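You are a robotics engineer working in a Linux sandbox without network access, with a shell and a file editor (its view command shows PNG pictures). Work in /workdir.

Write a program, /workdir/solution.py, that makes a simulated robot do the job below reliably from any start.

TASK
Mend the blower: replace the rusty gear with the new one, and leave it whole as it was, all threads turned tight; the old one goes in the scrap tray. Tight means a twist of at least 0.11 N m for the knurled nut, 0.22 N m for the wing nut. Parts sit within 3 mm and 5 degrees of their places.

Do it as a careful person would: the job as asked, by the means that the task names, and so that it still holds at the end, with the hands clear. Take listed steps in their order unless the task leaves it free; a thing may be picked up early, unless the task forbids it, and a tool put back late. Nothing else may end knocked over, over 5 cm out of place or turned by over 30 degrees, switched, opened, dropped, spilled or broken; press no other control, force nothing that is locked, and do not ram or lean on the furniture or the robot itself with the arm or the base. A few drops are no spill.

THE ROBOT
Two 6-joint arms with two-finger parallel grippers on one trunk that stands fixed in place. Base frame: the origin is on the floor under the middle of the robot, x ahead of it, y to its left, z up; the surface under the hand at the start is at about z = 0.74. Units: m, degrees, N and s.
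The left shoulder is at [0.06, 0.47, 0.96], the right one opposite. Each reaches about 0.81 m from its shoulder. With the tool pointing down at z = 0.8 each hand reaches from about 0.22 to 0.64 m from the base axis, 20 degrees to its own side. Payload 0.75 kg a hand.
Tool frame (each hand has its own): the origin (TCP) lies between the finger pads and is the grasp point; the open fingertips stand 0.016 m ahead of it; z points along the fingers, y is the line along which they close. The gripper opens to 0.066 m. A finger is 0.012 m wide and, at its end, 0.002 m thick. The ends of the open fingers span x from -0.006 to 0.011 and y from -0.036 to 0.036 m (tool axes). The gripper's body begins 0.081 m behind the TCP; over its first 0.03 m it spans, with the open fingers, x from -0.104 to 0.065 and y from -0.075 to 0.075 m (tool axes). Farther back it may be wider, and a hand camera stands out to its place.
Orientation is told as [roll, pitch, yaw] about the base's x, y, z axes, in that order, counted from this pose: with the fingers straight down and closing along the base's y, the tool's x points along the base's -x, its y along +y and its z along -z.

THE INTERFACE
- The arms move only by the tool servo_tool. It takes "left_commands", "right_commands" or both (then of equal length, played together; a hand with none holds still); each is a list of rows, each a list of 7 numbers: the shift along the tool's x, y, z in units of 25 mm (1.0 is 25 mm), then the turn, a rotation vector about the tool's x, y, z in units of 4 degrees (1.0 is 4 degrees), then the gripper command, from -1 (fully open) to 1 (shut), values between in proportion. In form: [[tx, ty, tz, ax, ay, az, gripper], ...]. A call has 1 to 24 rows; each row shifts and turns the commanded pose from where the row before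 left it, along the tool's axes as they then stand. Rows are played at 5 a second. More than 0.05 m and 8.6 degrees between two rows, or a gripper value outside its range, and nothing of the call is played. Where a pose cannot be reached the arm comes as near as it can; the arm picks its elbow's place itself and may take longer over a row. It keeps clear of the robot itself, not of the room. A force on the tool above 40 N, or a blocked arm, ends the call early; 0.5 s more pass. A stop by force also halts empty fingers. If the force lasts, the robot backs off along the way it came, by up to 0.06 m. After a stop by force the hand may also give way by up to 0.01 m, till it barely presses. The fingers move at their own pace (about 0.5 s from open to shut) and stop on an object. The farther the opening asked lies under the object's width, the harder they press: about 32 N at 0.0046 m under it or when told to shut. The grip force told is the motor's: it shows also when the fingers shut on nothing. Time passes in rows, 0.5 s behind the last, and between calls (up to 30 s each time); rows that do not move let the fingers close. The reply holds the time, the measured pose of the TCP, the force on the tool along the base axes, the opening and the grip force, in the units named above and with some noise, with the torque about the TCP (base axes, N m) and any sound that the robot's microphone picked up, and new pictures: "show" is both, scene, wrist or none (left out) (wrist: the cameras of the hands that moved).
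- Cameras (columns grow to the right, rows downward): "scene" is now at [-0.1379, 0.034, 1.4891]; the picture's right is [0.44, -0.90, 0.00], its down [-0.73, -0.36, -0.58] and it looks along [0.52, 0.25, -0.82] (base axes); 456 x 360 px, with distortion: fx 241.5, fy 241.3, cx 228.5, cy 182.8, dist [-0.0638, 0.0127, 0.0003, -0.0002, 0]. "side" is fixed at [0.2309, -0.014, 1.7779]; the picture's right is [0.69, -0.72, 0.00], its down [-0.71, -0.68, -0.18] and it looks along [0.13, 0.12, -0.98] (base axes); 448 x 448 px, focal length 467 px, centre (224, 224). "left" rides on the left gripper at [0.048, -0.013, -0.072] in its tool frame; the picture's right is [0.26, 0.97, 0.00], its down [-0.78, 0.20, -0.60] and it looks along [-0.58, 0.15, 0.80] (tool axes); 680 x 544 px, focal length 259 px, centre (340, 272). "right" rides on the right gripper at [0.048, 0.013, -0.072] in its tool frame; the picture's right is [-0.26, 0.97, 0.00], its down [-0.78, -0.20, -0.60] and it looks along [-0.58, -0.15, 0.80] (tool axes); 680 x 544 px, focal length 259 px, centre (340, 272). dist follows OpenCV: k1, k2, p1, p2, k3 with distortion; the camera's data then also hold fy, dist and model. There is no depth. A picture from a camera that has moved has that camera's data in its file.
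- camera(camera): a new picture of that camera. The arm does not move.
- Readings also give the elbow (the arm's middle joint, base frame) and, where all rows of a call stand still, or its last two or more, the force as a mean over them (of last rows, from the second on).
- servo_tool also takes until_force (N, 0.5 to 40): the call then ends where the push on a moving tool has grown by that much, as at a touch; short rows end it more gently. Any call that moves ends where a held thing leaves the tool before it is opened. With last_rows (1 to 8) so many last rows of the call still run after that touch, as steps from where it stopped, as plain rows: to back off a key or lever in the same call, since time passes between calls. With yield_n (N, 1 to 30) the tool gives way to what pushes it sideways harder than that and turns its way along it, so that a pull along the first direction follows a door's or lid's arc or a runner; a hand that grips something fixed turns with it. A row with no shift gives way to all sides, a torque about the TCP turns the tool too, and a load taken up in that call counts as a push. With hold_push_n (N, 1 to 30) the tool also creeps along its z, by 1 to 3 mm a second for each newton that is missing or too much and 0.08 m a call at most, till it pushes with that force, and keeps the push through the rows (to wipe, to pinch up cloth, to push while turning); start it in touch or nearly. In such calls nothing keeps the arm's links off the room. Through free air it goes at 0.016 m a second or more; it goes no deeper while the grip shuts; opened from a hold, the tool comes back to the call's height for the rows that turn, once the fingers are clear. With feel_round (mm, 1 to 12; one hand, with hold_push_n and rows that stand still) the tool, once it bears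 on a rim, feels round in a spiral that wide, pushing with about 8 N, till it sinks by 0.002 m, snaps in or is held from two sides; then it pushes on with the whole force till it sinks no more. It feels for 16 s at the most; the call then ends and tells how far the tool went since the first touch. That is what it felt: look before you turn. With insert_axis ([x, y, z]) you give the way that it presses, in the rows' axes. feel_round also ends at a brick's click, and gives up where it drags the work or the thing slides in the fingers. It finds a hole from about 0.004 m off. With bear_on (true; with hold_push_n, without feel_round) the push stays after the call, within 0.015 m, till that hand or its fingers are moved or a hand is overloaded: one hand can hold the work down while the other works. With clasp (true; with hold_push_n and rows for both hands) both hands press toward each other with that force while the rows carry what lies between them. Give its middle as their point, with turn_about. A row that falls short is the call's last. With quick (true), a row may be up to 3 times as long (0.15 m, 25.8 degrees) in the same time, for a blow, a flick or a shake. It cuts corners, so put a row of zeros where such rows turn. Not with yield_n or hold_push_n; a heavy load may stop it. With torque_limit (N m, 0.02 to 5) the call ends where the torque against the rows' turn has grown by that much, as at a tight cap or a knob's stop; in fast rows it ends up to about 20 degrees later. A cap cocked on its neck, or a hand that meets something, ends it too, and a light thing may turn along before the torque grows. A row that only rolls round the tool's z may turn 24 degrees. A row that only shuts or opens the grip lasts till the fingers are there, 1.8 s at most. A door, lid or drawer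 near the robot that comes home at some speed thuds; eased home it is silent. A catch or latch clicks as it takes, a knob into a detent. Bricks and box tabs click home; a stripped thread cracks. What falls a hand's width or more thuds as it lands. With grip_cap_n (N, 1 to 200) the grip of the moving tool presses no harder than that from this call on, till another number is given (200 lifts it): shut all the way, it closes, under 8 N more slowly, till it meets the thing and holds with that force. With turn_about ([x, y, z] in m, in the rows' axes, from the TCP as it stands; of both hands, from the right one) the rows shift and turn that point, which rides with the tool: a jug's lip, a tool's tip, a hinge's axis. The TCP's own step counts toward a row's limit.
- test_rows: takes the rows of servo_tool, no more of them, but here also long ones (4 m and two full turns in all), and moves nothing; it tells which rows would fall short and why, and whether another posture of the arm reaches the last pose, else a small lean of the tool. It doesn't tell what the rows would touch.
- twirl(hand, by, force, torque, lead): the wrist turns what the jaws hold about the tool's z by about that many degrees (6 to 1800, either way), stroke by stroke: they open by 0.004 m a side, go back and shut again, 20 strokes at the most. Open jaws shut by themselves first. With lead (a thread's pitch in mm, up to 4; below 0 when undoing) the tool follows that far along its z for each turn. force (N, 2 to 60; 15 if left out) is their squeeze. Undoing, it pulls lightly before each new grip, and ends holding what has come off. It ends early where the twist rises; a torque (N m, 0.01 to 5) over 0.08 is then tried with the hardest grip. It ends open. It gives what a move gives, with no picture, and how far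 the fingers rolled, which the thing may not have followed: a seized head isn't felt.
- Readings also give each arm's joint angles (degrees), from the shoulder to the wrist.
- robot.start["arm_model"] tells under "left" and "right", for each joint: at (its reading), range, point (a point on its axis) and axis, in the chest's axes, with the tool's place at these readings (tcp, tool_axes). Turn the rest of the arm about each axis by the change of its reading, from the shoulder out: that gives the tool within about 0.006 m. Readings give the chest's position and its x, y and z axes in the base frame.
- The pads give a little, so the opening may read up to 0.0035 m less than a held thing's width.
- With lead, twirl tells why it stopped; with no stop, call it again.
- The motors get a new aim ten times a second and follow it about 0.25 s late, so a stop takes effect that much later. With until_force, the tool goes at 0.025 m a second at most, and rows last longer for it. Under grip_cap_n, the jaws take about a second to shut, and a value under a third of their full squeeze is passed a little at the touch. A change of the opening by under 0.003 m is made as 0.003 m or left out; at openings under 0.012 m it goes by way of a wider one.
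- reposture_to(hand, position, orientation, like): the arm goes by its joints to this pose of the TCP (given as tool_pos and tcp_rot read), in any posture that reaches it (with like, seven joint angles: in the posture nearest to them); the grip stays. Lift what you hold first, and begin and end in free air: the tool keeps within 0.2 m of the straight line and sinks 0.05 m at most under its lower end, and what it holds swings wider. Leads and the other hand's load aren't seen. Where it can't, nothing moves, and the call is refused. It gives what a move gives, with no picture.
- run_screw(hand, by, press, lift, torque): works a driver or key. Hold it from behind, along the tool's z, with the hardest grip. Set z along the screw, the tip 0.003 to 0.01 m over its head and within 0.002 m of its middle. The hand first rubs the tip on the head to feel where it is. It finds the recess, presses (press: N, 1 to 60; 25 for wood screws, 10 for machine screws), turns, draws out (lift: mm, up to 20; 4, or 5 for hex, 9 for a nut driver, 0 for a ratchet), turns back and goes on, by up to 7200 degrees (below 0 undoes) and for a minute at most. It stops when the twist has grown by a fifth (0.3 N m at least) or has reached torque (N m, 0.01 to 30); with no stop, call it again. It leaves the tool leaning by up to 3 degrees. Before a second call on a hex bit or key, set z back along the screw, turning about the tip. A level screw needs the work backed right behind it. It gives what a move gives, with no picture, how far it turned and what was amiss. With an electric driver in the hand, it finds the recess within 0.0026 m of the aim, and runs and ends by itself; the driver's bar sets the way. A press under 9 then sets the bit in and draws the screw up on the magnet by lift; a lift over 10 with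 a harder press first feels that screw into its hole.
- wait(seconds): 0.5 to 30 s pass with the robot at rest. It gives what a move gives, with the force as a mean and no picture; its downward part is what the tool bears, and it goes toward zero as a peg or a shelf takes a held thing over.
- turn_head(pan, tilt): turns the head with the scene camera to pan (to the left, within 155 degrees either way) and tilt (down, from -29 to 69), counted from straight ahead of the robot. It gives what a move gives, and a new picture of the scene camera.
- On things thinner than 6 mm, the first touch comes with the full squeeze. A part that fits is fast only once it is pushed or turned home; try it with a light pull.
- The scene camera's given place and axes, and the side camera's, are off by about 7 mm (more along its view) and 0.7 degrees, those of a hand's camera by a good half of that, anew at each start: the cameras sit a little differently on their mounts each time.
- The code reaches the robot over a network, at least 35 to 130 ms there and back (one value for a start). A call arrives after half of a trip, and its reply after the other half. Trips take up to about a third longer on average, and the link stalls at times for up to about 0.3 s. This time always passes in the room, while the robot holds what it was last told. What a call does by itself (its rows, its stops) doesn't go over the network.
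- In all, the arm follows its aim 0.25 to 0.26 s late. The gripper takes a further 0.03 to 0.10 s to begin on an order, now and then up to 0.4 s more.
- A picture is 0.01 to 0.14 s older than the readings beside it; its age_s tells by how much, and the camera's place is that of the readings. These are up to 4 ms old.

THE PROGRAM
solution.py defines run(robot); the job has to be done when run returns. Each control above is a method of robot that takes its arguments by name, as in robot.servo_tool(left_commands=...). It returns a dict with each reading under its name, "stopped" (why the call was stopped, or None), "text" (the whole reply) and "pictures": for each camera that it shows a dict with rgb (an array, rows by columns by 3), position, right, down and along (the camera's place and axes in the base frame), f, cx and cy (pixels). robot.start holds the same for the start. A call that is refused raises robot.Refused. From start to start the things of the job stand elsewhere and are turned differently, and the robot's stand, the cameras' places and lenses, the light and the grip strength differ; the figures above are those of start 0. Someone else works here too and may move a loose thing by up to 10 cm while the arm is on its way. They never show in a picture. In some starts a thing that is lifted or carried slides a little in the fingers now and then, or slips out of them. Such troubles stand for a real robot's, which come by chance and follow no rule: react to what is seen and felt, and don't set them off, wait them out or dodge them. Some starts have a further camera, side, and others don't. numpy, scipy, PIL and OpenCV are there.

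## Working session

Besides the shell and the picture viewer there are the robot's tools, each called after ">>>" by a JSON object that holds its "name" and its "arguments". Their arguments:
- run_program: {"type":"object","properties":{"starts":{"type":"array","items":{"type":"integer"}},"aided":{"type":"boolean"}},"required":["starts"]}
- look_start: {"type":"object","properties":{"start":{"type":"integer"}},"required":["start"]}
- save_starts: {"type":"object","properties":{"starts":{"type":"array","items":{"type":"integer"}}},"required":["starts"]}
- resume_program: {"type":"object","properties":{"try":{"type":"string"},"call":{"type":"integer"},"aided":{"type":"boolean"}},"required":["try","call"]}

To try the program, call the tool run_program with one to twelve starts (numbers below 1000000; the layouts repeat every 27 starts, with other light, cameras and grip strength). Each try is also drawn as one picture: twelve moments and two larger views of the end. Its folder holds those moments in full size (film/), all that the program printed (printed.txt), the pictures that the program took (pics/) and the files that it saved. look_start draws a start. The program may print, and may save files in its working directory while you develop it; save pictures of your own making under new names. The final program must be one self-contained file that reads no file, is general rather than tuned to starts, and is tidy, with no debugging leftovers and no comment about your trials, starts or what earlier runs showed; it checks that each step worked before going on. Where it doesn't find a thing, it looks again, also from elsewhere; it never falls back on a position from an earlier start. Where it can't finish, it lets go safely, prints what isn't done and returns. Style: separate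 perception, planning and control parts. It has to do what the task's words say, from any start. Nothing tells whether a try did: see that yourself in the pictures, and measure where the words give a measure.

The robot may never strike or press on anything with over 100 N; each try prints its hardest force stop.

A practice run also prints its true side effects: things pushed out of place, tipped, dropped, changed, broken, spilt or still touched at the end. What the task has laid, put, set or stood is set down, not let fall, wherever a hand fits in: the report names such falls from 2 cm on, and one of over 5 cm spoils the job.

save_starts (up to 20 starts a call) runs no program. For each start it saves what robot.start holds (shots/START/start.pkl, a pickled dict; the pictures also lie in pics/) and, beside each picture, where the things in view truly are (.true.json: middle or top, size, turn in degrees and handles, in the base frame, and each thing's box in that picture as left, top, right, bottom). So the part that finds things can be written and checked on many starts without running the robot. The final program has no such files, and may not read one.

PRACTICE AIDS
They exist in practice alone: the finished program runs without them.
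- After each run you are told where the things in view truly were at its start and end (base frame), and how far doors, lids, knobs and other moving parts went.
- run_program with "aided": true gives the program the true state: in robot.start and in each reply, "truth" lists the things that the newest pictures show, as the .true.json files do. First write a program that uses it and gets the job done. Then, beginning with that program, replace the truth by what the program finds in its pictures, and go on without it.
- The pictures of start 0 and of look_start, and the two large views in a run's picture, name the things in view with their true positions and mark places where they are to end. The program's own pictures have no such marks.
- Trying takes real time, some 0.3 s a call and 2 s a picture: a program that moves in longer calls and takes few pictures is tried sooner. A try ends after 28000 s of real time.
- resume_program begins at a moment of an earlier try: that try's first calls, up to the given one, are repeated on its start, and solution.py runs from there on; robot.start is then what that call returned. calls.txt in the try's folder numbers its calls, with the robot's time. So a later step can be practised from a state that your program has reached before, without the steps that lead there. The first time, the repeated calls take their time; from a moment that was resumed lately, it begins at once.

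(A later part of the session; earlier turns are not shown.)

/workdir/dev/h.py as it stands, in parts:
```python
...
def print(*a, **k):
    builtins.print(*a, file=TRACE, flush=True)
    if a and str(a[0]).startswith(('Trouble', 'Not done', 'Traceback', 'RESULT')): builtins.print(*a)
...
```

>>> {"name": "run_program", "arguments": {"starts": [1003,1005,1010,1011,1016,1018,1021,1023,1000,1007,1012,1025]}}

```text
start 1003: the program ran to its end; ended at 1750 s after 1399 calls; force stops 0; side effects: none; picture: runs/068_start1003/film.png
truly, at the start (base frame, m): blower housing middle [0.404, 0.052, 0.81], turned -86.0 degrees; new gear middle [0.505, 0.27, 0.757], turned -135.0 degrees; crank wheel middle [0.399, 0.112, 0.836], turned -86.0 degrees; gear bridge middle [0.402, 0.08, 0.83], turned -86.0 degrees; crank middle [0.361, 0.11, 0.886], turned -176.0 degrees; knurled nut middle [0.399, 0.112, 0.879], turned -86.0 degrees; wing nut middle [0.396, 0.158, 0.846], turned -86.0 degrees; wing nut middle [0.407, 0.003, 0.846], turned -86.0 degrees; rusty gear middle [0.402, 0.072, 0.808], turned -86.0 degrees; tray top [0.409, -0.175, 0.744], turned -80.0 degrees; scrap tray middle [0.409, -0.175, 0.754], turned -80.0 degrees
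truly, at the end (base frame, m): blower housing middle [0.403, 0.053, 0.81], turned -86.0 degrees; new gear middle [0.402, 0.072, 0.808], turned -138.0 degrees; crank wheel middle [0.4, 0.112, 0.836], turned -86.0 degrees; gear bridge middle [0.402, 0.081, 0.83], turned -86.0 degrees; crank middle [0.362, 0.11, 0.886], turned -177.0 degrees; knurled nut middle [0.399, 0.112, 0.879], turned -7.0 degrees; wing nut middle [0.396, 0.158, 0.846], turned -81.0 degrees; wing nut middle [0.407, 0.003, 0.846], turned 90.0 degrees; rusty gear middle [0.407, -0.177, 0.76], turned 175.0 degrees; tray top [0.409, -0.175, 0.744], turned -80.0 degrees; scrap tray middle [0.409, -0.175, 0.754], turned -80.0 degrees
Done: find the blower.
Done: take off the knurled nut.
Done: take off the crank.
Done: take off the inner wing nut.
Done: take off the outer wing nut.
Done: take off the gear bridge.
Done: take off the crank wheel.
Done: take off the rusty gear.
Done: put on the new gear.
Done: put on the crank wheel.
Done: put on the gear bridge.
Trouble: the outer wing nut slipped out of the fingers.
Done: put on the outer wing nut.
Done: put on the inner wing nut.
Done: put on the crank.
Done: put on the knurled nut.
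Done: check the crank.
Done: put the rusty gear in the scrap tray.
Done: clear the hands.

start 1005: the program ran to its end; ended at 1766 s after 1488 calls; force stops 0; side effects: none; picture: runs/068_start1005/film.png
truly, at the start (base frame, m): blower housing middle [0.356, 0.198, 0.81], turned -135.0 degrees; new gear middle [0.407, 0.453, 0.757], turned -46.0 degrees; crank wheel middle [0.398, 0.241, 0.836], turned -135.0 degrees; gear bridge middle [0.376, 0.218, 0.83], turned -135.0 degrees; crank middle [0.371, 0.267, 0.886], turned 135.0 degrees; knurled nut middle [0.398, 0.241, 0.879], turned -135.0 degrees; wing nut middle [0.431, 0.273, 0.846], turned -135.0 degrees; wing nut middle [0.321, 0.162, 0.846], turned -135.0 degrees; rusty gear middle [0.37, 0.212, 0.808], turned -135.0 degrees; tray top [0.33, -0.084, 0.744], turned -65.0 degrees; scrap tray middle [0.33, -0.084, 0.754], turned -65.0 degrees
truly, at the end (base frame, m): blower housing middle [0.356, 0.198, 0.81], turned -135.0 degrees; new gear middle [0.37, 0.212, 0.808], turned -84.0 degrees; crank wheel middle [0.398, 0.24, 0.836], turned -136.0 degrees; gear bridge middle [0.376, 0.217, 0.83], turned -135.0 degrees; crank middle [0.372, 0.267, 0.886], turned 134.0 degrees; knurled nut middle [0.398, 0.241, 0.879], turned 86.0 degrees; wing nut middle [0.431, 0.273, 0.846], turned -70.0 degrees; wing nut middle [0.321, 0.162, 0.846], turned -101.0 degrees; rusty gear middle [0.326, -0.085, 0.76], turned -139.0 degrees; tray top [0.33, -0.084, 0.744], turned -65.0 degrees
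Done: find the blower.
Done: take off the knurled nut.
Done: take off the crank.
Done: take off the inner wing nut.
Done: take off the outer wing nut.
Done: take off the gear bridge.
Done: take off the crank wheel.
Done: take off the rusty gear.
Done: put on the new gear.
Done: put on the crank wheel.
Trouble: the gear bridge has swung round in the fingers.
Done: put on the gear bridge.
Done: put on the outer wing nut.
Done: put on the inner wing nut.
Done: put on the crank.
Done: put on the knurled nut.
Done: check the crank.
Done: put the rusty gear in the scrap tray.
Done: clear the hands.

start 1010: the program ran to its end; ended at 2135 s after 1724 calls; force stops 0; side effects: none; picture: runs/068_start1010/film.png
truly, at the start (base frame, m): blower housing middle [0.419, 0.138, 0.81], turned -39.0 degrees; new gear middle [0.416, 0.411, 0.757], turned -157.0 degrees; crank wheel middle [0.373, 0.175, 0.836], turned -39.0 degrees; gear bridge middle [0.397, 0.155, 0.83], turned -39.0 degrees; crank middle [0.349, 0.146, 0.886], turned -129.0 degrees; knurled nut middle [0.373, 0.175, 0.879], turned -39.0 degrees; wing nut middle [0.337, 0.204, 0.846], turned -39.0 degrees; wing nut middle [0.458, 0.106, 0.846], turned -39.0 degrees; rusty gear middle [0.404, 0.15, 0.808], turned -39.0 degrees; tray top [0.423, -0.139, 0.744], turned -59.0 degrees; scrap tray middle [0.423, -0.139, 0.754], turned -59.0 degrees
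truly, at the end (base frame, m): blower housing middle [0.419, 0.138, 0.81], turned -39.0 degrees; new gear middle [0.404, 0.15, 0.808], turned 130.0 degrees; crank wheel middle [0.372, 0.175, 0.836], turned -40.0 degrees; gear bridge middle [0.397, 0.156, 0.83], turned -39.0 degrees; crank middle [0.348, 0.146, 0.886], turned -130.0 degrees; knurled nut middle [0.372, 0.175, 0.879], turned -174.0 degrees; wing nut middle [0.336, 0.204, 0.846], turned 92.0 degrees; wing nut middle [0.458, 0.106, 0.846], turned -83.0 degrees; rusty gear middle [0.425, -0.141, 0.76], turned -29.0 degrees; tray top [0.423, -0.139, 0.744], turned -59.0 degrees
Done: find the blower.
Done: take off the knurled nut.
Done: take off the crank.
Done: take off the inner wing nut.
Trouble: the hand did not get down to the outer wing nut.
Done: take off the outer wing nut.
Done: take off the gear bridge.
Done: take off the crank wheel.
Done: take off the rusty gear.
Done: put on the new gear.
Trouble: the hand did not get down to the crank wheel.
Done: put on the crank wheel.
Trouble: the gear bridge has swung round in the fingers.
Trouble: the gear bridge has swung round in the fingers.
Done: put on the gear bridge.
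Trouble: the hand did not get down to the outer wing nut.
Trouble: the hand did not get down to the outer wing nut.
Done: put on the outer wing nut.
Done: put on the inner wing nut.
Done: put on the crank.
Done: put on the knurled nut.
Done: check the crank.
Done: put the rusty gear in the scrap tray.
Done: clear the hands.

start 1011: the program ran to its end; ended at 1855 s after 1534 calls; force stops 0; side effects: none; picture: runs/068_start1011/film.png
truly, at the start (base frame, m): blower housing middle [0.431, 0.091, 0.81], turned -92.0 degrees; new gear middle [0.344, 0.308, 0.757], turned 155.0 degrees; crank wheel middle [0.433, 0.151, 0.836], turned -92.0 degrees; gear bridge middle [0.432, 0.119, 0.83], turned -92.0 degrees; crank middle [0.395, 0.152, 0.886], turned 178.0 degrees; knurled nut middle [0.433, 0.151, 0.879], turned -92.0 degrees; wing nut middle [0.434, 0.197, 0.846], turned -92.0 degrees; wing nut middle [0.429, 0.041, 0.846], turned -92.0 degrees; rusty gear middle [0.432, 0.11, 0.808], turned -92.0 degrees; tray top [0.428, -0.214, 0.744], turned -115.0 degrees; scrap tray middle [0.428, -0.214, 0.754], turned -115.0 degrees; blower leaflet middle [0.715, -0.052, 0.873], turned -93.0 degrees
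truly, at the end (base frame, m): blower housing middle [0.431, 0.091, 0.81], turned -92.0 degrees; new gear middle [0.432, 0.11, 0.808], turned -142.0 degrees; crank wheel middle [0.433, 0.151, 0.836], turned -91.0 degrees; gear bridge middle [0.432, 0.118, 0.83], turned -92.0 degrees; crank middle [0.396, 0.151, 0.886], turned 179.0 degrees; knurled nut middle [0.433, 0.151, 0.88], turned -140.0 degrees; wing nut middle [0.435, 0.197, 0.846], turned -73.0 degrees; wing nut middle [0.429, 0.041, 0.846], turned -84.0 degrees; rusty gear middle [0.427, -0.214, 0.76], turned 155.0 degrees; tray top [0.428, -0.214, 0.744], turned -115.0 degrees; scrap tray middle [0.428, -0.214, 0.754], turned -115.0 degrees
Done: find the blower.
Trouble: the knurled nut is not on its thread.
Trouble: the knurled nut is not on its thread.
Done: take off the knurled nut.
Done: take off the crank.
Done: take off the inner wing nut.
Done: take off the outer wing nut.
Done: take off the gear bridge.
Done: take off the crank wheel.
Done: take off the rusty gear.
Done: put on the new gear.
Done: put on the crank wheel.
Done: put on the gear bridge.
Done: put on the outer wing nut.
Done: put on the inner wing nut.
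Trouble: the crank is not on its seat.
Done: put on the crank.
Done: put on the knurled nut.
Done: check the crank.
Done: put the rusty gear in the scrap tray.
Done: clear the hands.

start 1016: the program ran to its end; ended at 1709 s after 1331 calls; force stops 0; side effects: none; picture: runs/068_start1016/film.png
truly, at the start (base frame, m): blower housing middle [0.386, 0.233, 0.81], turned -125.0 degrees; new gear middle [0.42, 0.531, 0.757], turned 38.0 degrees; crank wheel middle [0.42, 0.282, 0.836], turned -125.0 degrees; gear bridge middle [0.402, 0.256, 0.83], turned -125.0 degrees; crank middle [0.389, 0.304, 0.886], turned 145.0 degrees; knurled nut middle [0.42, 0.282, 0.879], turned -125.0 degrees; wing nut middle [0.447, 0.32, 0.846], turned -125.0 degrees; wing nut middle [0.358, 0.192, 0.846], turned -125.0 degrees; rusty gear middle [0.397, 0.249, 0.808], turned -125.0 degrees; tray top [0.443, -0.046, 0.744], turned -120.0 degrees
truly, at the end (base frame, m): blower housing middle [0.386, 0.233, 0.81], turned -125.0 degrees; new gear middle [0.398, 0.248, 0.808], turned -10.0 degrees; crank wheel middle [0.421, 0.282, 0.836], turned -126.0 degrees; gear bridge middle [0.402, 0.255, 0.83], turned -125.0 degrees; crank middle [0.39, 0.304, 0.886], turned 144.0 degrees; knurled nut middle [0.42, 0.282, 0.879], turned 55.0 degrees; wing nut middle [0.447, 0.32, 0.846], turned 124.0 degrees; wing nut middle [0.358, 0.192, 0.846], turned -82.0 degrees; rusty gear middle [0.442, -0.046, 0.76], turned -175.0 degrees; tray top [0.443, -0.046, 0.744], turned -120.0 degrees
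Done: find the blower.
Done: take off the knurled nut.
Done: take off the crank.
Trouble: the left arm was stopped on its way.
Trouble: the inner wing nut slipped out of the fingers.
Trouble: the inner wing nut is not where it was.
Done: take off the inner wing nut.
Done: take off the outer wing nut.
Done: take off the gear bridge.
Done: take off the crank wheel.
Done: take off the rusty gear.
Done: put on the new gear.
Done: put on the crank wheel.
Done: put on the gear bridge.
Done: put on the outer wing nut.
Done: put on the inner wing nut.
Done: put on the crank.
Done: put on the knurled nut.
Done: check the crank.
Done: put the rusty gear in the scrap tray.
Done: clear the hands.

start 1018: the program ran to its end; ended at 1906 s after 1471 calls; force stops 0; side effects: none; picture: runs/068_start1018/film.png
truly, at the start (base frame, m): blower housing middle [0.426, 0.062, 0.81], turned -76.0 degrees; new gear middle [0.286, 0.335, 0.757], turned 74.0 degrees; crank wheel middle [0.411, 0.12, 0.836], turned -76.0 degrees; gear bridge middle [0.419, 0.089, 0.83], turned -76.0 degrees; crank middle [0.374, 0.11, 0.886], turned -166.0 degrees; knurled nut middle [0.411, 0.12, 0.879], turned -76.0 degrees; wing nut middle [0.4, 0.164, 0.846], turned -76.0 degrees; wing nut middle [0.439, 0.013, 0.846], turned -76.0 degrees; rusty gear middle [0.421, 0.08, 0.808], turned -76.0 degrees; tray top [0.368, -0.252, 0.744], turned -124.0 degrees; scrap tray middle [0.368, -0.252, 0.754], turned -124.0 degrees; blower leaflet middle [0.692, 0.093, 0.873], turned -84.0 degrees
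truly, at the end (base frame, m): blower housing middle [0.426, 0.062, 0.81], turned -76.0 degrees; new gear middle [0.421, 0.081, 0.808], turned 100.0 degrees; crank wheel middle [0.412, 0.12, 0.836], turned -76.0 degrees; gear bridge middle [0.42, 0.088, 0.83], turned -75.0 degrees; crank middle [0.375, 0.111, 0.886], turned -168.0 degrees; knurled nut middle [0.411, 0.12, 0.88], turned 59.0 degrees; wing nut middle [0.4, 0.164, 0.846], turned 107.0 degrees; wing nut middle [0.439, 0.013, 0.846], turned -87.0 degrees; rusty gear middle [0.368, -0.25, 0.76], turned -154.0 degrees; tray top [0.368, -0.252, 0.744], turned -124.0 degrees; scrap tray middle [0.368, -0.252, 0.754], turned -124.0 degrees
Done: find the blower.
Done: take off the knurled nut.
Done: take off the crank.
Done: take off the inner wing nut.
Trouble: the hand did not get down to the outer wing nut.
Done: take off the outer wing nut.
Done: take off the gear bridge.
Done: take off the crank wheel.
Done: take off the rusty gear.
Done: put on the new gear.
Done: put on the crank wheel.
Done: put on the gear bridge.
Done: put on the outer wing nut.
Done: put on the inner wing nut.
Done: put on the crank.
Done: put on the knurled nut.
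Done: check the crank.
Done: put the rusty gear in the scrap tray.
Done: clear the hands.

start 1021: the program ran to its end; ended at 2283 s after 1931 calls; force stops 1, the hardest at 40 N; side effects: none; picture: runs/068_start1021/film.png
truly, at the start (base frame, m): blower housing middle [0.418, 0.053, 0.81], turned -111.0 degrees; new gear middle [0.466, 0.341, 0.757], turned 54.0 degrees; crank wheel middle [0.44, 0.11, 0.836], turned -111.0 degrees; gear bridge middle [0.428, 0.08, 0.83], turned -111.0 degrees; crank middle [0.404, 0.123, 0.886], turned 159.0 degrees; knurled nut middle [0.44, 0.11, 0.879], turned -111.0 degrees; wing nut middle [0.456, 0.153, 0.846], turned -111.0 degrees; wing nut middle [0.401, 0.007, 0.846], turned -111.0 degrees; rusty gear middle [0.425, 0.072, 0.808], turned -111.0 degrees; tray top [0.518, -0.276, 0.744], turned -81.0 degrees; blower leaflet middle [0.692, 0.174, 0.873], turned -93.0 degrees
truly, at the end (base frame, m): blower housing middle [0.41, 0.055, 0.81], turned -115.0 degrees; new gear middle [0.418, 0.073, 0.808], turned 141.0 degrees; crank wheel middle [0.436, 0.11, 0.836], turned -114.0 degrees; gear bridge middle [0.422, 0.08, 0.83], turned -114.0 degrees; crank middle [0.401, 0.125, 0.886], turned 156.0 degrees; knurled nut middle [0.435, 0.11, 0.879], turned 89.0 degrees; wing nut middle [0.454, 0.152, 0.846], turned -76.0 degrees; wing nut middle [0.39, 0.01, 0.846], turned 84.0 degrees; rusty gear middle [0.515, -0.278, 0.76], turned 99.0 degrees; tray top [0.518, -0.276, 0.744], turned -81.0 degrees; scrap tray middle [0.518, -0.276, 0.754], turned -81.0 degrees
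Done: find the blower.
Done: take off the knurled nut.
Done: take off the crank.
Done: take off the inner wing nut.
Done: take off the outer wing nut.
Done: take off the gear bridge.
Done: take off the crank wheel.
Done: take off the rusty gear.
Done: put on the new gear.
Done: put on the crank wheel.
Trouble: the gear bridge has swung round in the fingers.
Trouble: the gear bridge has swung round in the fingers.
Done: put on the gear bridge.
Trouble: the outer wing nut cannot be made out in the fingers.
Done: put on the outer wing nut.
Done: put on the inner wing nut.
Done: put on the crank.
Done: put on the knurled nut.
Done: check the crank.
Done: put the rusty gear in the scrap tray.
Done: clear the hands.

start 1023: the program ran to its end; ended at 1907 s after 1494 calls; force stops 0; side effects: none; picture: runs/068_start1023/film.png
truly, at the start (base frame, m): blower housing middle [0.426, 0.074, 0.81], turned -55.0 degrees; new gear middle [0.373, 0.339, 0.757], turned 177.0 degrees; crank wheel middle [0.391, 0.124, 0.836], turned -55.0 degrees; gear bridge middle [0.41, 0.097, 0.83], turned -55.0 degrees; crank middle [0.36, 0.102, 0.886], turned -145.0 degrees; knurled nut middle [0.392, 0.124, 0.879], turned -55.0 degrees; wing nut middle [0.365, 0.161, 0.846], turned -55.0 degrees; wing nut middle [0.455, 0.033, 0.846], turned -55.0 degrees; rusty gear middle [0.415, 0.09, 0.808], turned -55.0 degrees; tray top [0.447, -0.205, 0.744], turned -83.0 degrees; scrap tray middle [0.447, -0.205, 0.754], turned -83.0 degrees
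truly, at the end (base frame, m): blower housing middle [0.426, 0.075, 0.81], turned -55.0 degrees; new gear middle [0.415, 0.09, 0.808], turned 155.0 degrees; crank wheel middle [0.392, 0.124, 0.836], turned -56.0 degrees; gear bridge middle [0.411, 0.097, 0.83], turned -55.0 degrees; crank middle [0.36, 0.103, 0.886], turned -147.0 degrees; knurled nut middle [0.392, 0.124, 0.88], turned -43.0 degrees; wing nut middle [0.365, 0.161, 0.846], turned -84.0 degrees; wing nut middle [0.455, 0.034, 0.846], turned 94.0 degrees; rusty gear middle [0.447, -0.208, 0.76], turned -83.0 degrees; tray top [0.447, -0.205, 0.744], turned -83.0 degrees; scrap tray middle [0.447, -0.205, 0.754], turned -83.0 degrees
Done: find the blower.
Done: take off the knurled nut.
Done: take off the crank.
Done: take off the inner wing nut.
Done: take off the outer wing nut.
Done: take off the gear bridge.
Done: take off the crank wheel.
Done: take off the rusty gear.
Done: put on the new gear.
Trouble: the crank wheel is not where it was.
Done: put on the crank wheel.
Trouble: the left arm was stopped on its way.
Trouble: the gear bridge slipped out of the fingers.
Trouble: the hand did not get down to the gear bridge.
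Trouble: the gear bridge did not come to stand.
Done: put on the gear bridge.
Done: put on the outer wing nut.
Done: put on the inner wing nut.
Done: put on the crank.
Done: put on the knurled nut.
Done: check the crank.
Done: put the rusty gear in the scrap tray.
Done: clear the hands.

start 1000: the program ran to its end; ended at 1110 s after 1011 calls; force stops 0; side effects: none; picture: runs/068_start1000/film.png
truly, at the start (base frame, m): blower housing middle [0.412, 0.098, 0.81], turned -98.0 degrees; new gear middle [0.458, 0.306, 0.757], turned 156.0 degrees; crank wheel middle [0.421, 0.157, 0.836], turned -98.0 degrees; gear bridge middle [0.416, 0.125, 0.83], turned -98.0 degrees; crank middle [0.383, 0.163, 0.886], turned 172.0 degrees; knurled nut middle [0.421, 0.157, 0.879], turned -98.0 degrees; wing nut middle [0.428, 0.203, 0.846], turned -98.0 degrees; wing nut middle [0.405, 0.048, 0.846], turned -98.0 degrees; rusty gear middle [0.415, 0.117, 0.808], turned -98.0 degrees; tray top [0.433, -0.192, 0.744], turned -66.0 degrees; scrap tray middle [0.433, -0.192, 0.754], turned -66.0 degrees
truly, at the end (base frame, m): blower housing middle [0.413, 0.098, 0.81], turned -98.0 degrees; new gear middle [0.415, 0.117, 0.808], turned -103.0 degrees; crank wheel middle [0.421, 0.157, 0.836], turned -98.0 degrees; gear bridge middle [0.417, 0.125, 0.83], turned -98.0 degrees; crank middle [0.392, 0.4, 0.769], turned -163.0 degrees; knurled nut middle [0.363, 0.309, 0.748], turned 75.0 degrees; wing nut middle [0.514, 0.397, 0.752], turned -70.0 degrees; wing nut middle [0.371, 0.088, 0.802], turned -39.0 degrees; rusty gear middle [0.327, -0.047, 0.757], turned 118.0 degrees; tray top [0.433, -0.192, 0.744], turned -66.0 degrees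; scrap tray middle [0.433, -0.192, 0.754], turned -66.0 degrees
Done: find the blower.
Done: take off the knurled nut.
Done: take off the crank.
Done: take off the inner wing nut.
Done: take off the outer wing nut.
Done: take off the gear bridge.
Done: take off the crank wheel.
Done: take off the rusty gear.
Done: put on the new gear.
Done: put on the crank wheel.
Done: put on the gear bridge.
Trouble: the outer wing nut is not on its thread.
Trouble: the outer wing nut is not on its thread.
Trouble: the outer wing nut is not on its thread.
Trouble: the outer wing nut is not on its thread.
Trouble: the outer wing nut is not on its thread.
Trouble: the outer wing nut is not on its thread.
Trouble: the outer wing nut is not on its thread.
Trouble: the outer wing nut is not on its thread.
Not done: put on the outer wing nut; put on the inner wing nut; put on the crank; put on the knurled nut; check the crank; put the rusty gear in the scrap tray; clear the hands.

start 1007: the program ran to its end; ended at 1745 s after 1425 calls; force stops 1, the hardest at 49 N; side effects: none; picture: runs/068_start1007/film.png
truly, at the start (base frame, m): blower housing middle [0.492, 0.171, 0.81], turned -82.0 degrees; new gear middle [0.444, 0.433, 0.757], turned -17.0 degrees; crank wheel middle [0.484, 0.23, 0.836], turned -82.0 degrees; gear bridge middle [0.489, 0.199, 0.83], turned -82.0 degrees; crank middle [0.447, 0.225, 0.886], turned -172.0 degrees; knurled nut middle [0.484, 0.23, 0.879], turned -82.0 degrees; wing nut middle [0.478, 0.276, 0.846], turned -82.0 degrees; wing nut middle [0.499, 0.121, 0.846], turned -82.0 degrees; rusty gear middle [0.49, 0.19, 0.808], turned -82.0 degrees; tray top [0.46, -0.068, 0.744], turned -103.0 degrees; scrap tray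 middle [0.46, -0.068, 0.754], turned -103.0 degrees
truly, at the end (base frame, m): blower housing middle [0.492, 0.171, 0.81], turned -82.0 degrees; new gear middle [0.49, 0.191, 0.808], turned -43.0 degrees; crank wheel middle [0.485, 0.23, 0.836], turned -82.0 degrees; gear bridge middle [0.489, 0.199, 0.83], turned -83.0 degrees; crank middle [0.447, 0.226, 0.886], turned -174.0 degrees; knurled nut middle [0.484, 0.23, 0.879], turned 135.0 degrees; wing nut middle [0.478, 0.276, 0.846], turned 116.0 degrees; wing nut middle [0.499, 0.121, 0.846], turned 98.0 degrees; rusty gear middle [0.46, -0.073, 0.76], turned -133.0 degrees; tray top [0.46, -0.068, 0.744], turned -103.0 degrees
Done: find the blower.
Done: take off the knurled nut.
Done: take off the crank.
Done: take off the inner wing nut.
Done: take off the outer wing nut.
Done: take off the gear bridge.
Done: take off the crank wheel.
Done: take off the rusty gear.
Done: put on the new gear.
Done: put on the crank wheel.
Done: put on the gear bridge.
Done: put on the outer wing nut.
Done: put on the inner wing nut.
Done: put on the crank.
Trouble: the knurled nut is not where it was.
Trouble: the knurled nut is not where it was.
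Trouble: the knurled nut is not where it was.
Trouble: the knurled nut has slid in the fingers.
Done: put on the knurled nut.
Done: check the crank.
Done: put the rusty gear in the scrap tray.
Done: clear the hands.

start 1012: the program ran to its end; ended at 2506 s after 941 calls; force stops 0; side effects: none; picture: runs/068_start1012/film.png
truly, at the start (base frame, m): blower housing middle [0.387, 0.048, 0.81], turned -122.0 degrees; new gear middle [0.417, 0.334, 0.757], turned -31.0 degrees; crank wheel middle [0.419, 0.098, 0.836], turned -122.0 degrees; gear bridge middle [0.402, 0.071, 0.83], turned -122.0 degrees; crank middle [0.387, 0.119, 0.886], turned 148.0 degrees; knurled nut middle [0.419, 0.098, 0.879], turned -122.0 degrees; wing nut middle [0.444, 0.137, 0.846], turned -122.0 degrees; wing nut middle [0.36, 0.006, 0.846], turned -122.0 degrees; rusty gear middle [0.397, 0.064, 0.808], turned -122.0 degrees; tray top [0.388, -0.219, 0.744], turned -95.0 degrees; scrap tray middle [0.388, -0.219, 0.754], turned -95.0 degrees
truly, at the end (base frame, m): blower housing middle [0.387, 0.048, 0.81], turned -123.0 degrees; new gear middle [0.417, 0.334, 0.757], turned -31.0 degrees; crank wheel middle [0.419, 0.099, 0.836], turned -122.0 degrees; gear bridge middle [0.401, 0.073, 0.848], turned -124.0 degrees; crank middle [0.517, 0.256, 0.769], turned -146.0 degrees; knurled nut middle [0.356, 0.255, 0.748], turned 50.0 degrees; wing nut middle [0.518, 0.383, 0.752], turned -72.0 degrees; wing nut middle [0.311, 0.314, 0.752], turned -124.0 degrees; rusty gear middle [0.397, 0.064, 0.808], turned -123.0 degrees; tray top [0.388, -0.219, 0.744], turned -95.0 degrees; scrap tray middle [0.388, -0.219, 0.754], turned -95.0 degrees
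Done: find the blower.
Done: take off the knurled nut.
Done: take off the crank.
Done: take off the inner wing nut.
Done: take off the outer wing nut.
Trouble: the left arm was stopped on its way.
Trouble: the gear bridge slipped out of the fingers.
Trouble: the gear bridge was not found.
Trouble: the gear bridge was not found again.
Trouble: the gear bridge was not found again.
Trouble: the gear bridge was not found again.
Trouble: the gear bridge was not found.
Trouble: the gear bridge was not found again.
Trouble: the gear bridge was not found again.
Not done: take off the gear bridge; take off the crank wheel; take off the rusty gear; put on the new gear; put on the crank wheel; put on the gear bridge; put on the outer wing nut; put on the inner wing nut; put on the crank; put on the knurled nut; check the crank; put the rusty gear in the scrap tray; clear the hands.

start 1025: the program ran to its end; ended at 1865 s after 1573 calls; force stops 0; side effects: none; picture: runs/068_start1025/film.png
truly, at the start (base frame, m): blower housing middle [0.364, 0.016, 0.81], turned -86.0 degrees; new gear middle [0.505, 0.268, 0.757], turned 166.0 degrees; crank wheel middle [0.36, 0.075, 0.836], turned -86.0 degrees; gear bridge middle [0.362, 0.044, 0.83], turned -86.0 degrees; crank middle [0.322, 0.073, 0.886], turned -176.0 degrees; knurled nut middle [0.36, 0.075, 0.879], turned -86.0 degrees; wing nut middle [0.357, 0.121, 0.846], turned -86.0 degrees; wing nut middle [0.367, -0.034, 0.846], turned -86.0 degrees; rusty gear middle [0.362, 0.035, 0.808], turned -86.0 degrees; tray top [0.396, -0.236, 0.744], turned -82.0 degrees; scrap tray middle [0.396, -0.236, 0.754], turned -82.0 degrees; blower leaflet middle [0.654, -0.058, 0.873], turned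 -78.0 degrees
truly, at the end (base frame, m): blower housing middle [0.363, 0.016, 0.81], turned -86.0 degrees; new gear middle [0.362, 0.036, 0.808], turned -76.0 degrees; crank wheel middle [0.36, 0.075, 0.836], turned -87.0 degrees; gear bridge middle [0.362, 0.043, 0.83], turned -86.0 degrees; crank middle [0.322, 0.073, 0.886], turned -178.0 degrees; knurled nut middle [0.36, 0.075, 0.879], turned 18.0 degrees; wing nut middle [0.357, 0.121, 0.846], turned -77.0 degrees; wing nut middle [0.367, -0.034, 0.846], turned 88.0 degrees; rusty gear middle [0.393, -0.237, 0.76], turned 98.0 degrees; tray top [0.396, -0.236, 0.744], turned -82.0 degrees; scrap tray middle [0.396, -0.236, 0.754], turned -82.0 degrees
Done: find the blower.
Done: take off the knurled nut.
Done: take off the crank.
Done: take off the inner wing nut.
Done: take off the outer wing nut.
Done: take off the gear bridge.
Done: take off the crank wheel.
Done: take off the rusty gear.
Done: put on the new gear.
Done: put on the crank wheel.
Done: put on the gear bridge.
Trouble: the outer wing nut cannot be made out in the fingers.
Done: put on the outer wing nut.
Done: put on the inner wing nut.
Done: put on the crank.
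Done: put on the knurled nut.
Done: check the crank.
Done: put the rusty gear in the scrap tray.
Done: clear the hands.
```

```bash
cd /workdir; ls runs/068_start1000; ls runs/068_start1000/pics | tail -24; tail -60 runs/068_start1000/calls.txt | cut -c1-200; cat runs/068_start1000/pics/$(ls runs/068_start1000/pics | grep json | tail -1)
```

```text
calls.txt
film
film.png
pics
printed.txt
solution.py
941_left.json
941_left.png
950_left.json
950_left.png
956_left.json
956_left.png
960_left.json
960_left.png
964_left.json
964_left.png
969_left.json
969_left.png
972_left.json
972_left.png
979_left.json
979_left.png
984_left.json
984_left.png
988_left.json
988_left.png
990_left.json
990_left.png
992_left.json
992_left.png
952 1031.2 s servo_tool
953 1032.0 s servo_tool
954 1032.1 s camera
955 1033.0 s servo_tool
956 1033.7 s servo_tool
957 1034.5 s servo_tool
958 1035.3 s servo_tool
959 1036.0 s servo_tool
960 1036.8 s servo_tool
961 1037.6 s servo_tool
962 1038.3 s servo_tool
963 1039.1 s servo_tool
964 1039.9 s servo_tool
965 1043.6 s servo_tool
966 1044.3 s servo_tool
967 1044.4 s camera
968 1055.8 s servo_tool
969 1057.4 s servo_tool
970 1063.0 s servo_tool
971 1064.3 s servo_tool
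972 1064.4 s camera
973 1065.9 s servo_tool
974 1067.2 s servo_tool
975 1068.2 s servo_tool
976 1069.6 s servo_tool
977 1069.7 s camera
978 1071.1 s servo_tool
979 1072.4 s servo_tool
980 1073.4 s servo_tool
981 1074.8 s servo_tool
982 1074.8 s camera
983 1076.4 s servo_tool
984 1077.7 s servo_tool
985 1078.7 s servo_tool
986 1080.1 s servo_tool
987 1080.1 s camera
988 1081.6 s servo_tool
989 1082.9 s servo_tool
990 1083.9 s servo_tool
991 1085.3 s servo_tool
992 1085.3 s camera
993 1086.8 s servo_tool
994 1088.2 s servo_tool
995 1089.2 s servo_tool
996 1090.5 s servo_tool
997 1090.7 s camera
998 1092.1 s servo_tool
999 1093.5 s servo_tool
1000 1094.5 s servo_tool
1001 1095.8 s servo_tool
1002 1095.9 s camera
1003 1097.3 s servo_tool
1004 1098.7 s servo_tool
1005 1099.7 s servo_tool
1006 1101.1 s servo_tool
1007 1101.1 s camera
1008 1102.5 s servo_tool
1009 1103.9 s servo_tool
1010 1109.1 s servo_tool
1011 1109.9 s reposture_to
{"position": [0.4355, 0.0234, 0.9255], "right": [-0.7386, -0.6741, -0.0002], "down": [-0.5217, 0.5715, 0.6334], "along": [-0.4269, 0.468, -0.7738], "f": 258.7, "cx": 340.0, "cy": 272.0, "age_s": 0.029}
```

View /workdir/runs/068_start1000/film.png

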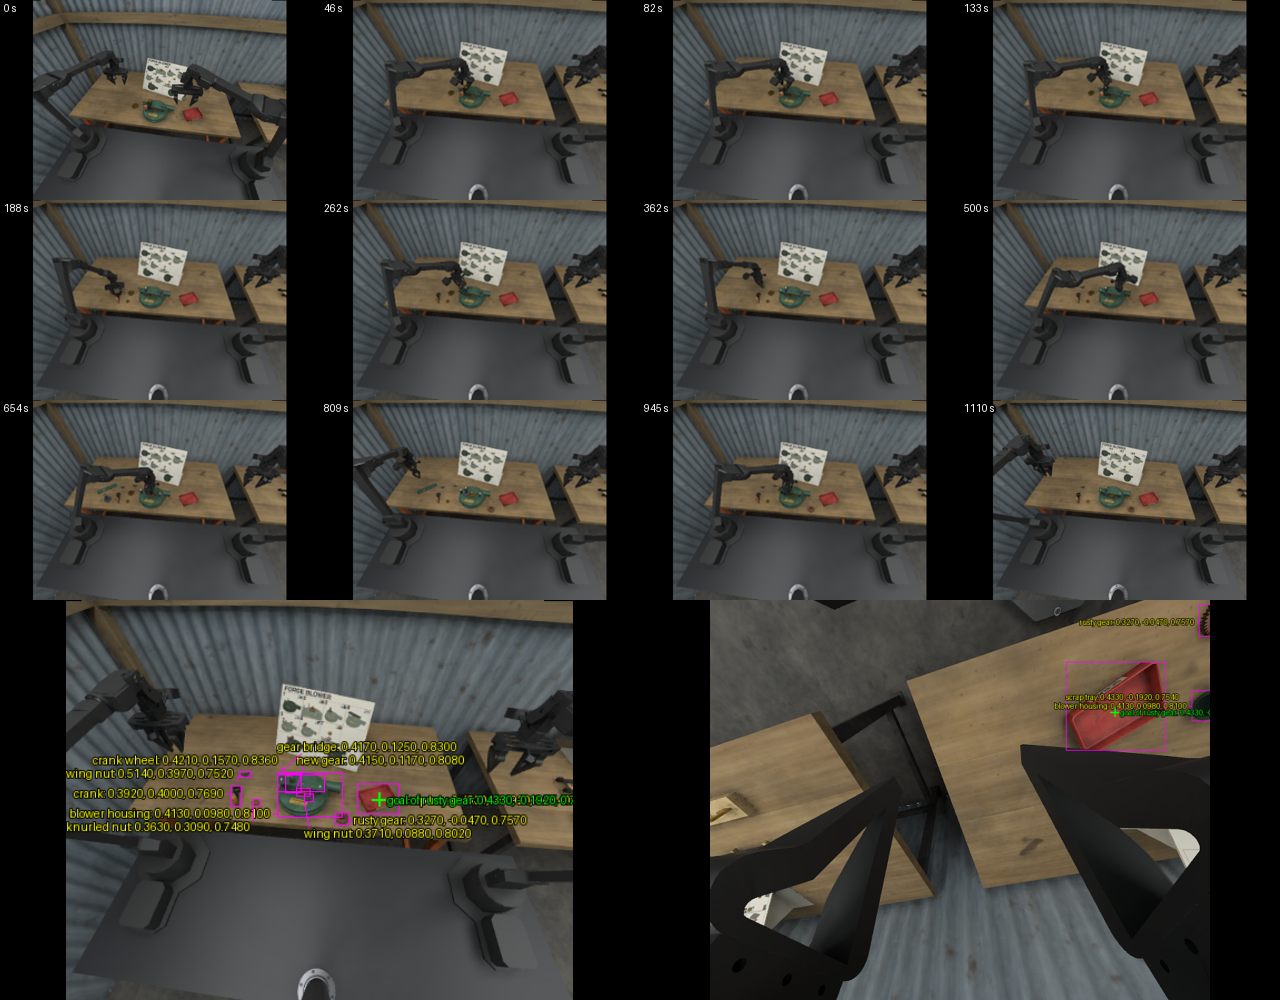

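```bash
cd /workdir && cat > tools/sheet.py <<'E'
import sys, glob, os, cv2, numpy as np
run = glob.glob(f'/workdir/runs/{sys.argv[1]}')[0]; a, b = int(sys.argv[2]), int(sys.argv[3])
opt = dict(x.split('=') for x in sys.argv[4:]); cols = int(opt.get('cols', 3)); w = int(opt.get('w', 450)); crop = [int(v) for v in opt.get('crop', '0,0,680,544').split(',')]
files = sorted((int(os.path.basename(f).split('_')[0]), f) for f in glob.glob(run + '/pics/*.png'))
files = [(n, f) for n, f in files if a <= n <= b and ('only' not in opt or str(n) in opt['only'].split(','))]
tiles = []
for n, f in files:
    im = cv2.imread(f)[crop[1]:crop[3], crop[0]:crop[2]]; im = (255 * (im / 255) ** 0.75).astype(np.uint8)
    im = cv2.resize(im, (w, int(w * (crop[3] - crop[1]) / (crop[2] - crop[0]))), interpolation=cv2.INTER_CUBIC)
    cv2.putText(im, os.path.basename(f)[:-4], (4, 16), 0, 0.55, (0, 255, 255), 2); tiles.append(im)
while len(tiles) % cols: tiles.append(tiles[0] * 0)
cv2.imwrite('/workdir/out/a.png', np.vstack([np.hstack(tiles[i:i + cols]) for i in range(0, len(tiles), cols)])); print([n for n, _ in files])
E
ls runs/068_start1000/pics/*.png | wc -l; ls runs/068_start1000/pics | grep png | sort -n | tail -22 | tr '\n' ' '; grep camera runs/068_start1000/calls.txt | tail -20 | tr '\n' ';'; python tools/sheet.py 068_start1000 895 960 crop=140,100,540,420
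```

```text
165
950_left.png 956_left.png 960_left.png 964_left.png 969_left.png 972_left.png 979_left.png 984_left.png 988_left.png 990_left.png 992_left.png 1001_left.png 1010_left.png 1023_left.png 1029_left.png 1034_left.png 1039_left.png 1044_left.png 1049_left.png 1054_left.png 1059_left.png 1064_left.png 905 977.8 s camera;909 982.3 s camera;914 989.1 s camera;917 992.4 s camera;923 997.0 s camera;928 1001.6 s camera;932 1008.0 s camera;934 1009.2 s camera;936 1010.2 s camera;945 1021.4 s camera;954 1032.1 s camera;967 1044.4 s camera;972 1064.4 s camera;977 1069.7 s camera;982 1074.8 s camera;987 1080.1 s camera;992 1085.3 s camera;997 1090.7 s camera;1002 1095.9 s camera;1007 1101.1 s camera;[902, 908, 921, 926, 930, 941, 950, 956, 960]
```

View /workdir/out/a.png

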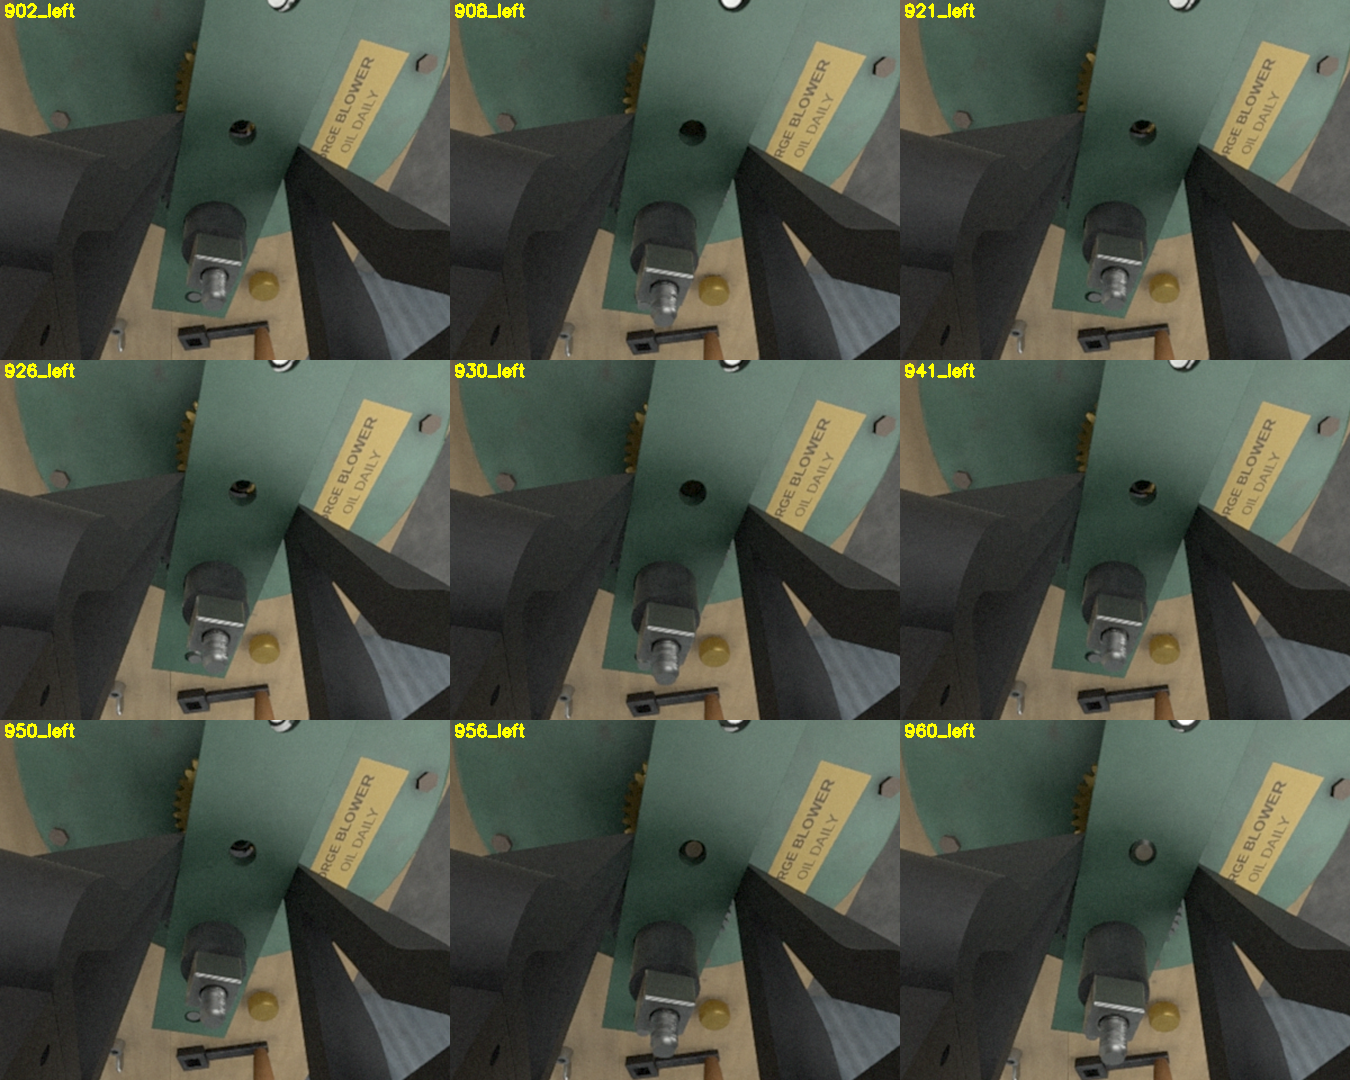

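```bash
cd /workdir && python tools/sheet.py 068_start1000 984 1039 crop=140,100,540,420
```

```text
[984, 988, 990, 992, 1001, 1010, 1023, 1029, 1034, 1039]
```

View /workdir/out/a.png

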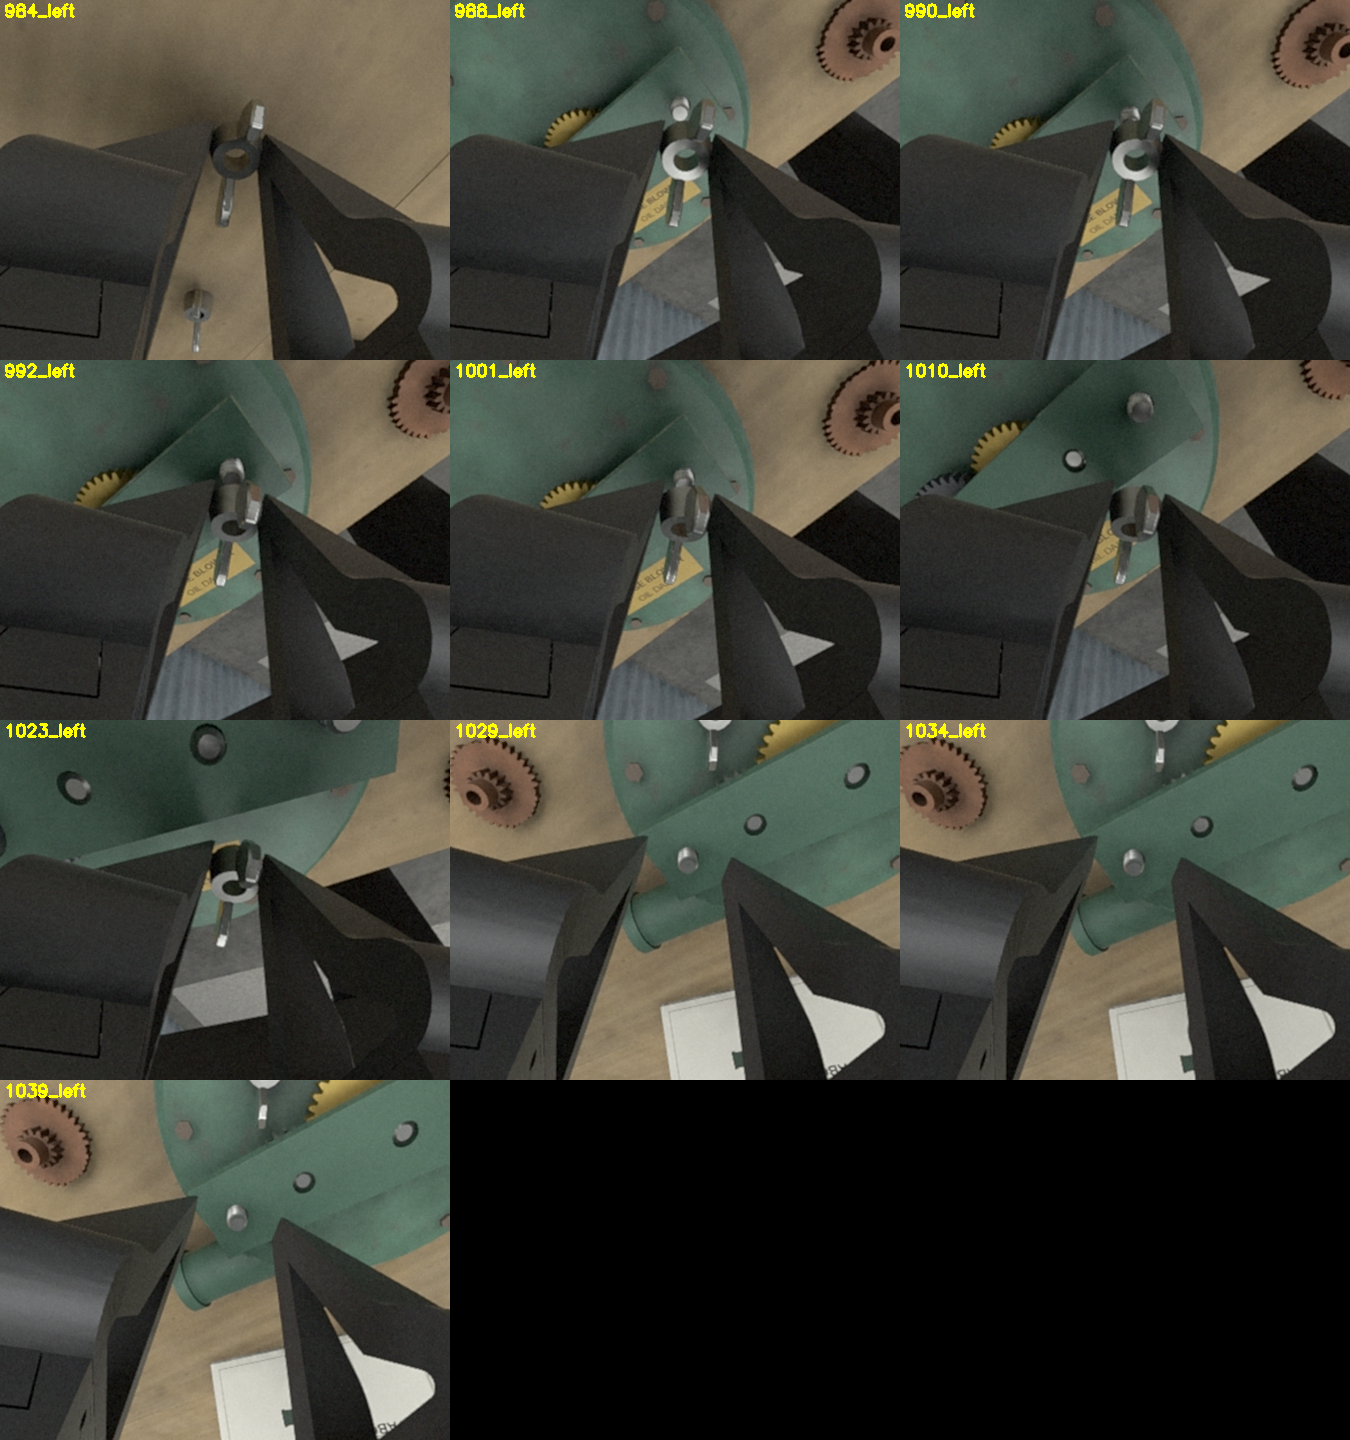

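```bash
cd /workdir && grep -n camera runs/068_start1012/calls.txt | sed -n 66,90p | tr '\n' ';'; ls runs/068_start1012/pics | grep png | sort -n | sed -n 66,92p | tr '\n' ' '
```

```text
509:509 661.0 s camera;512:512 671.4 s camera;516:516 679.7 s camera;520:520 701.8 s camera;524:524 708.4 s camera;527:527 720.6 s camera;529:529 730.0 s camera;531:531 742.8 s camera;533:533 754.7 s camera;535:535 768.4 s camera;537:537 781.7 s camera;541:541 795.4 s camera;543:543 799.6 s camera;545:545 806.5 s camera;547:547 810.4 s camera;549:549 813.0 s camera;552:552 817.8 s camera;554:554 825.3 s camera;557:557 832.9 s camera;559:559 845.4 s camera;562:562 856.3 s camera;566:566 863.0 s camera;569:569 873.6 s camera;571:571 884.4 s camera;573:573 896.3 s camera;523_left.png 528_left.png 534_left.png 551_left.png 554_left.png 557_left.png 560_left.png 564_left.png 569_left.png 573_left.png 576_left.png 578_left.png 581_left.png 583_left.png 585_left.png 587_left.png 592_right.png 594_right.png 596_right.png 598_right.png 600_right.png 603_right.png 605_right.png 608_right.png 611_right.png 614_right.png 618_right.png 
```

```bash
cd /workdir && ls runs/068_start1012/pics | grep png | sort -n | sed -n 56,67p | tr '\n' ' '; grep camera runs/068_start1012/calls.txt | sed -n 54,68p | tr '\n' ';';  python tools/sheet.py 068_start1012 505 560
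```

```text
435_left.png 444_left.png 453_left.png 456_left.png 465_left.png 467_left.png 480_left.png 508_left.png 511_left.png 513_left.png 523_left.png 528_left.png 412 535.4 s camera;421 547.7 s camera;423 549.0 s camera;435 563.8 s camera;463 589.7 s camera;465 594.0 s camera;467 596.6 s camera;477 606.0 s camera;482 614.2 s camera;488 618.8 s camera;504 639.0 s camera;507 651.1 s camera;509 661.0 s camera;512 671.4 s camera;516 679.7 s camera;[508, 511, 513, 523, 528, 534, 551, 554, 557, 560]
```

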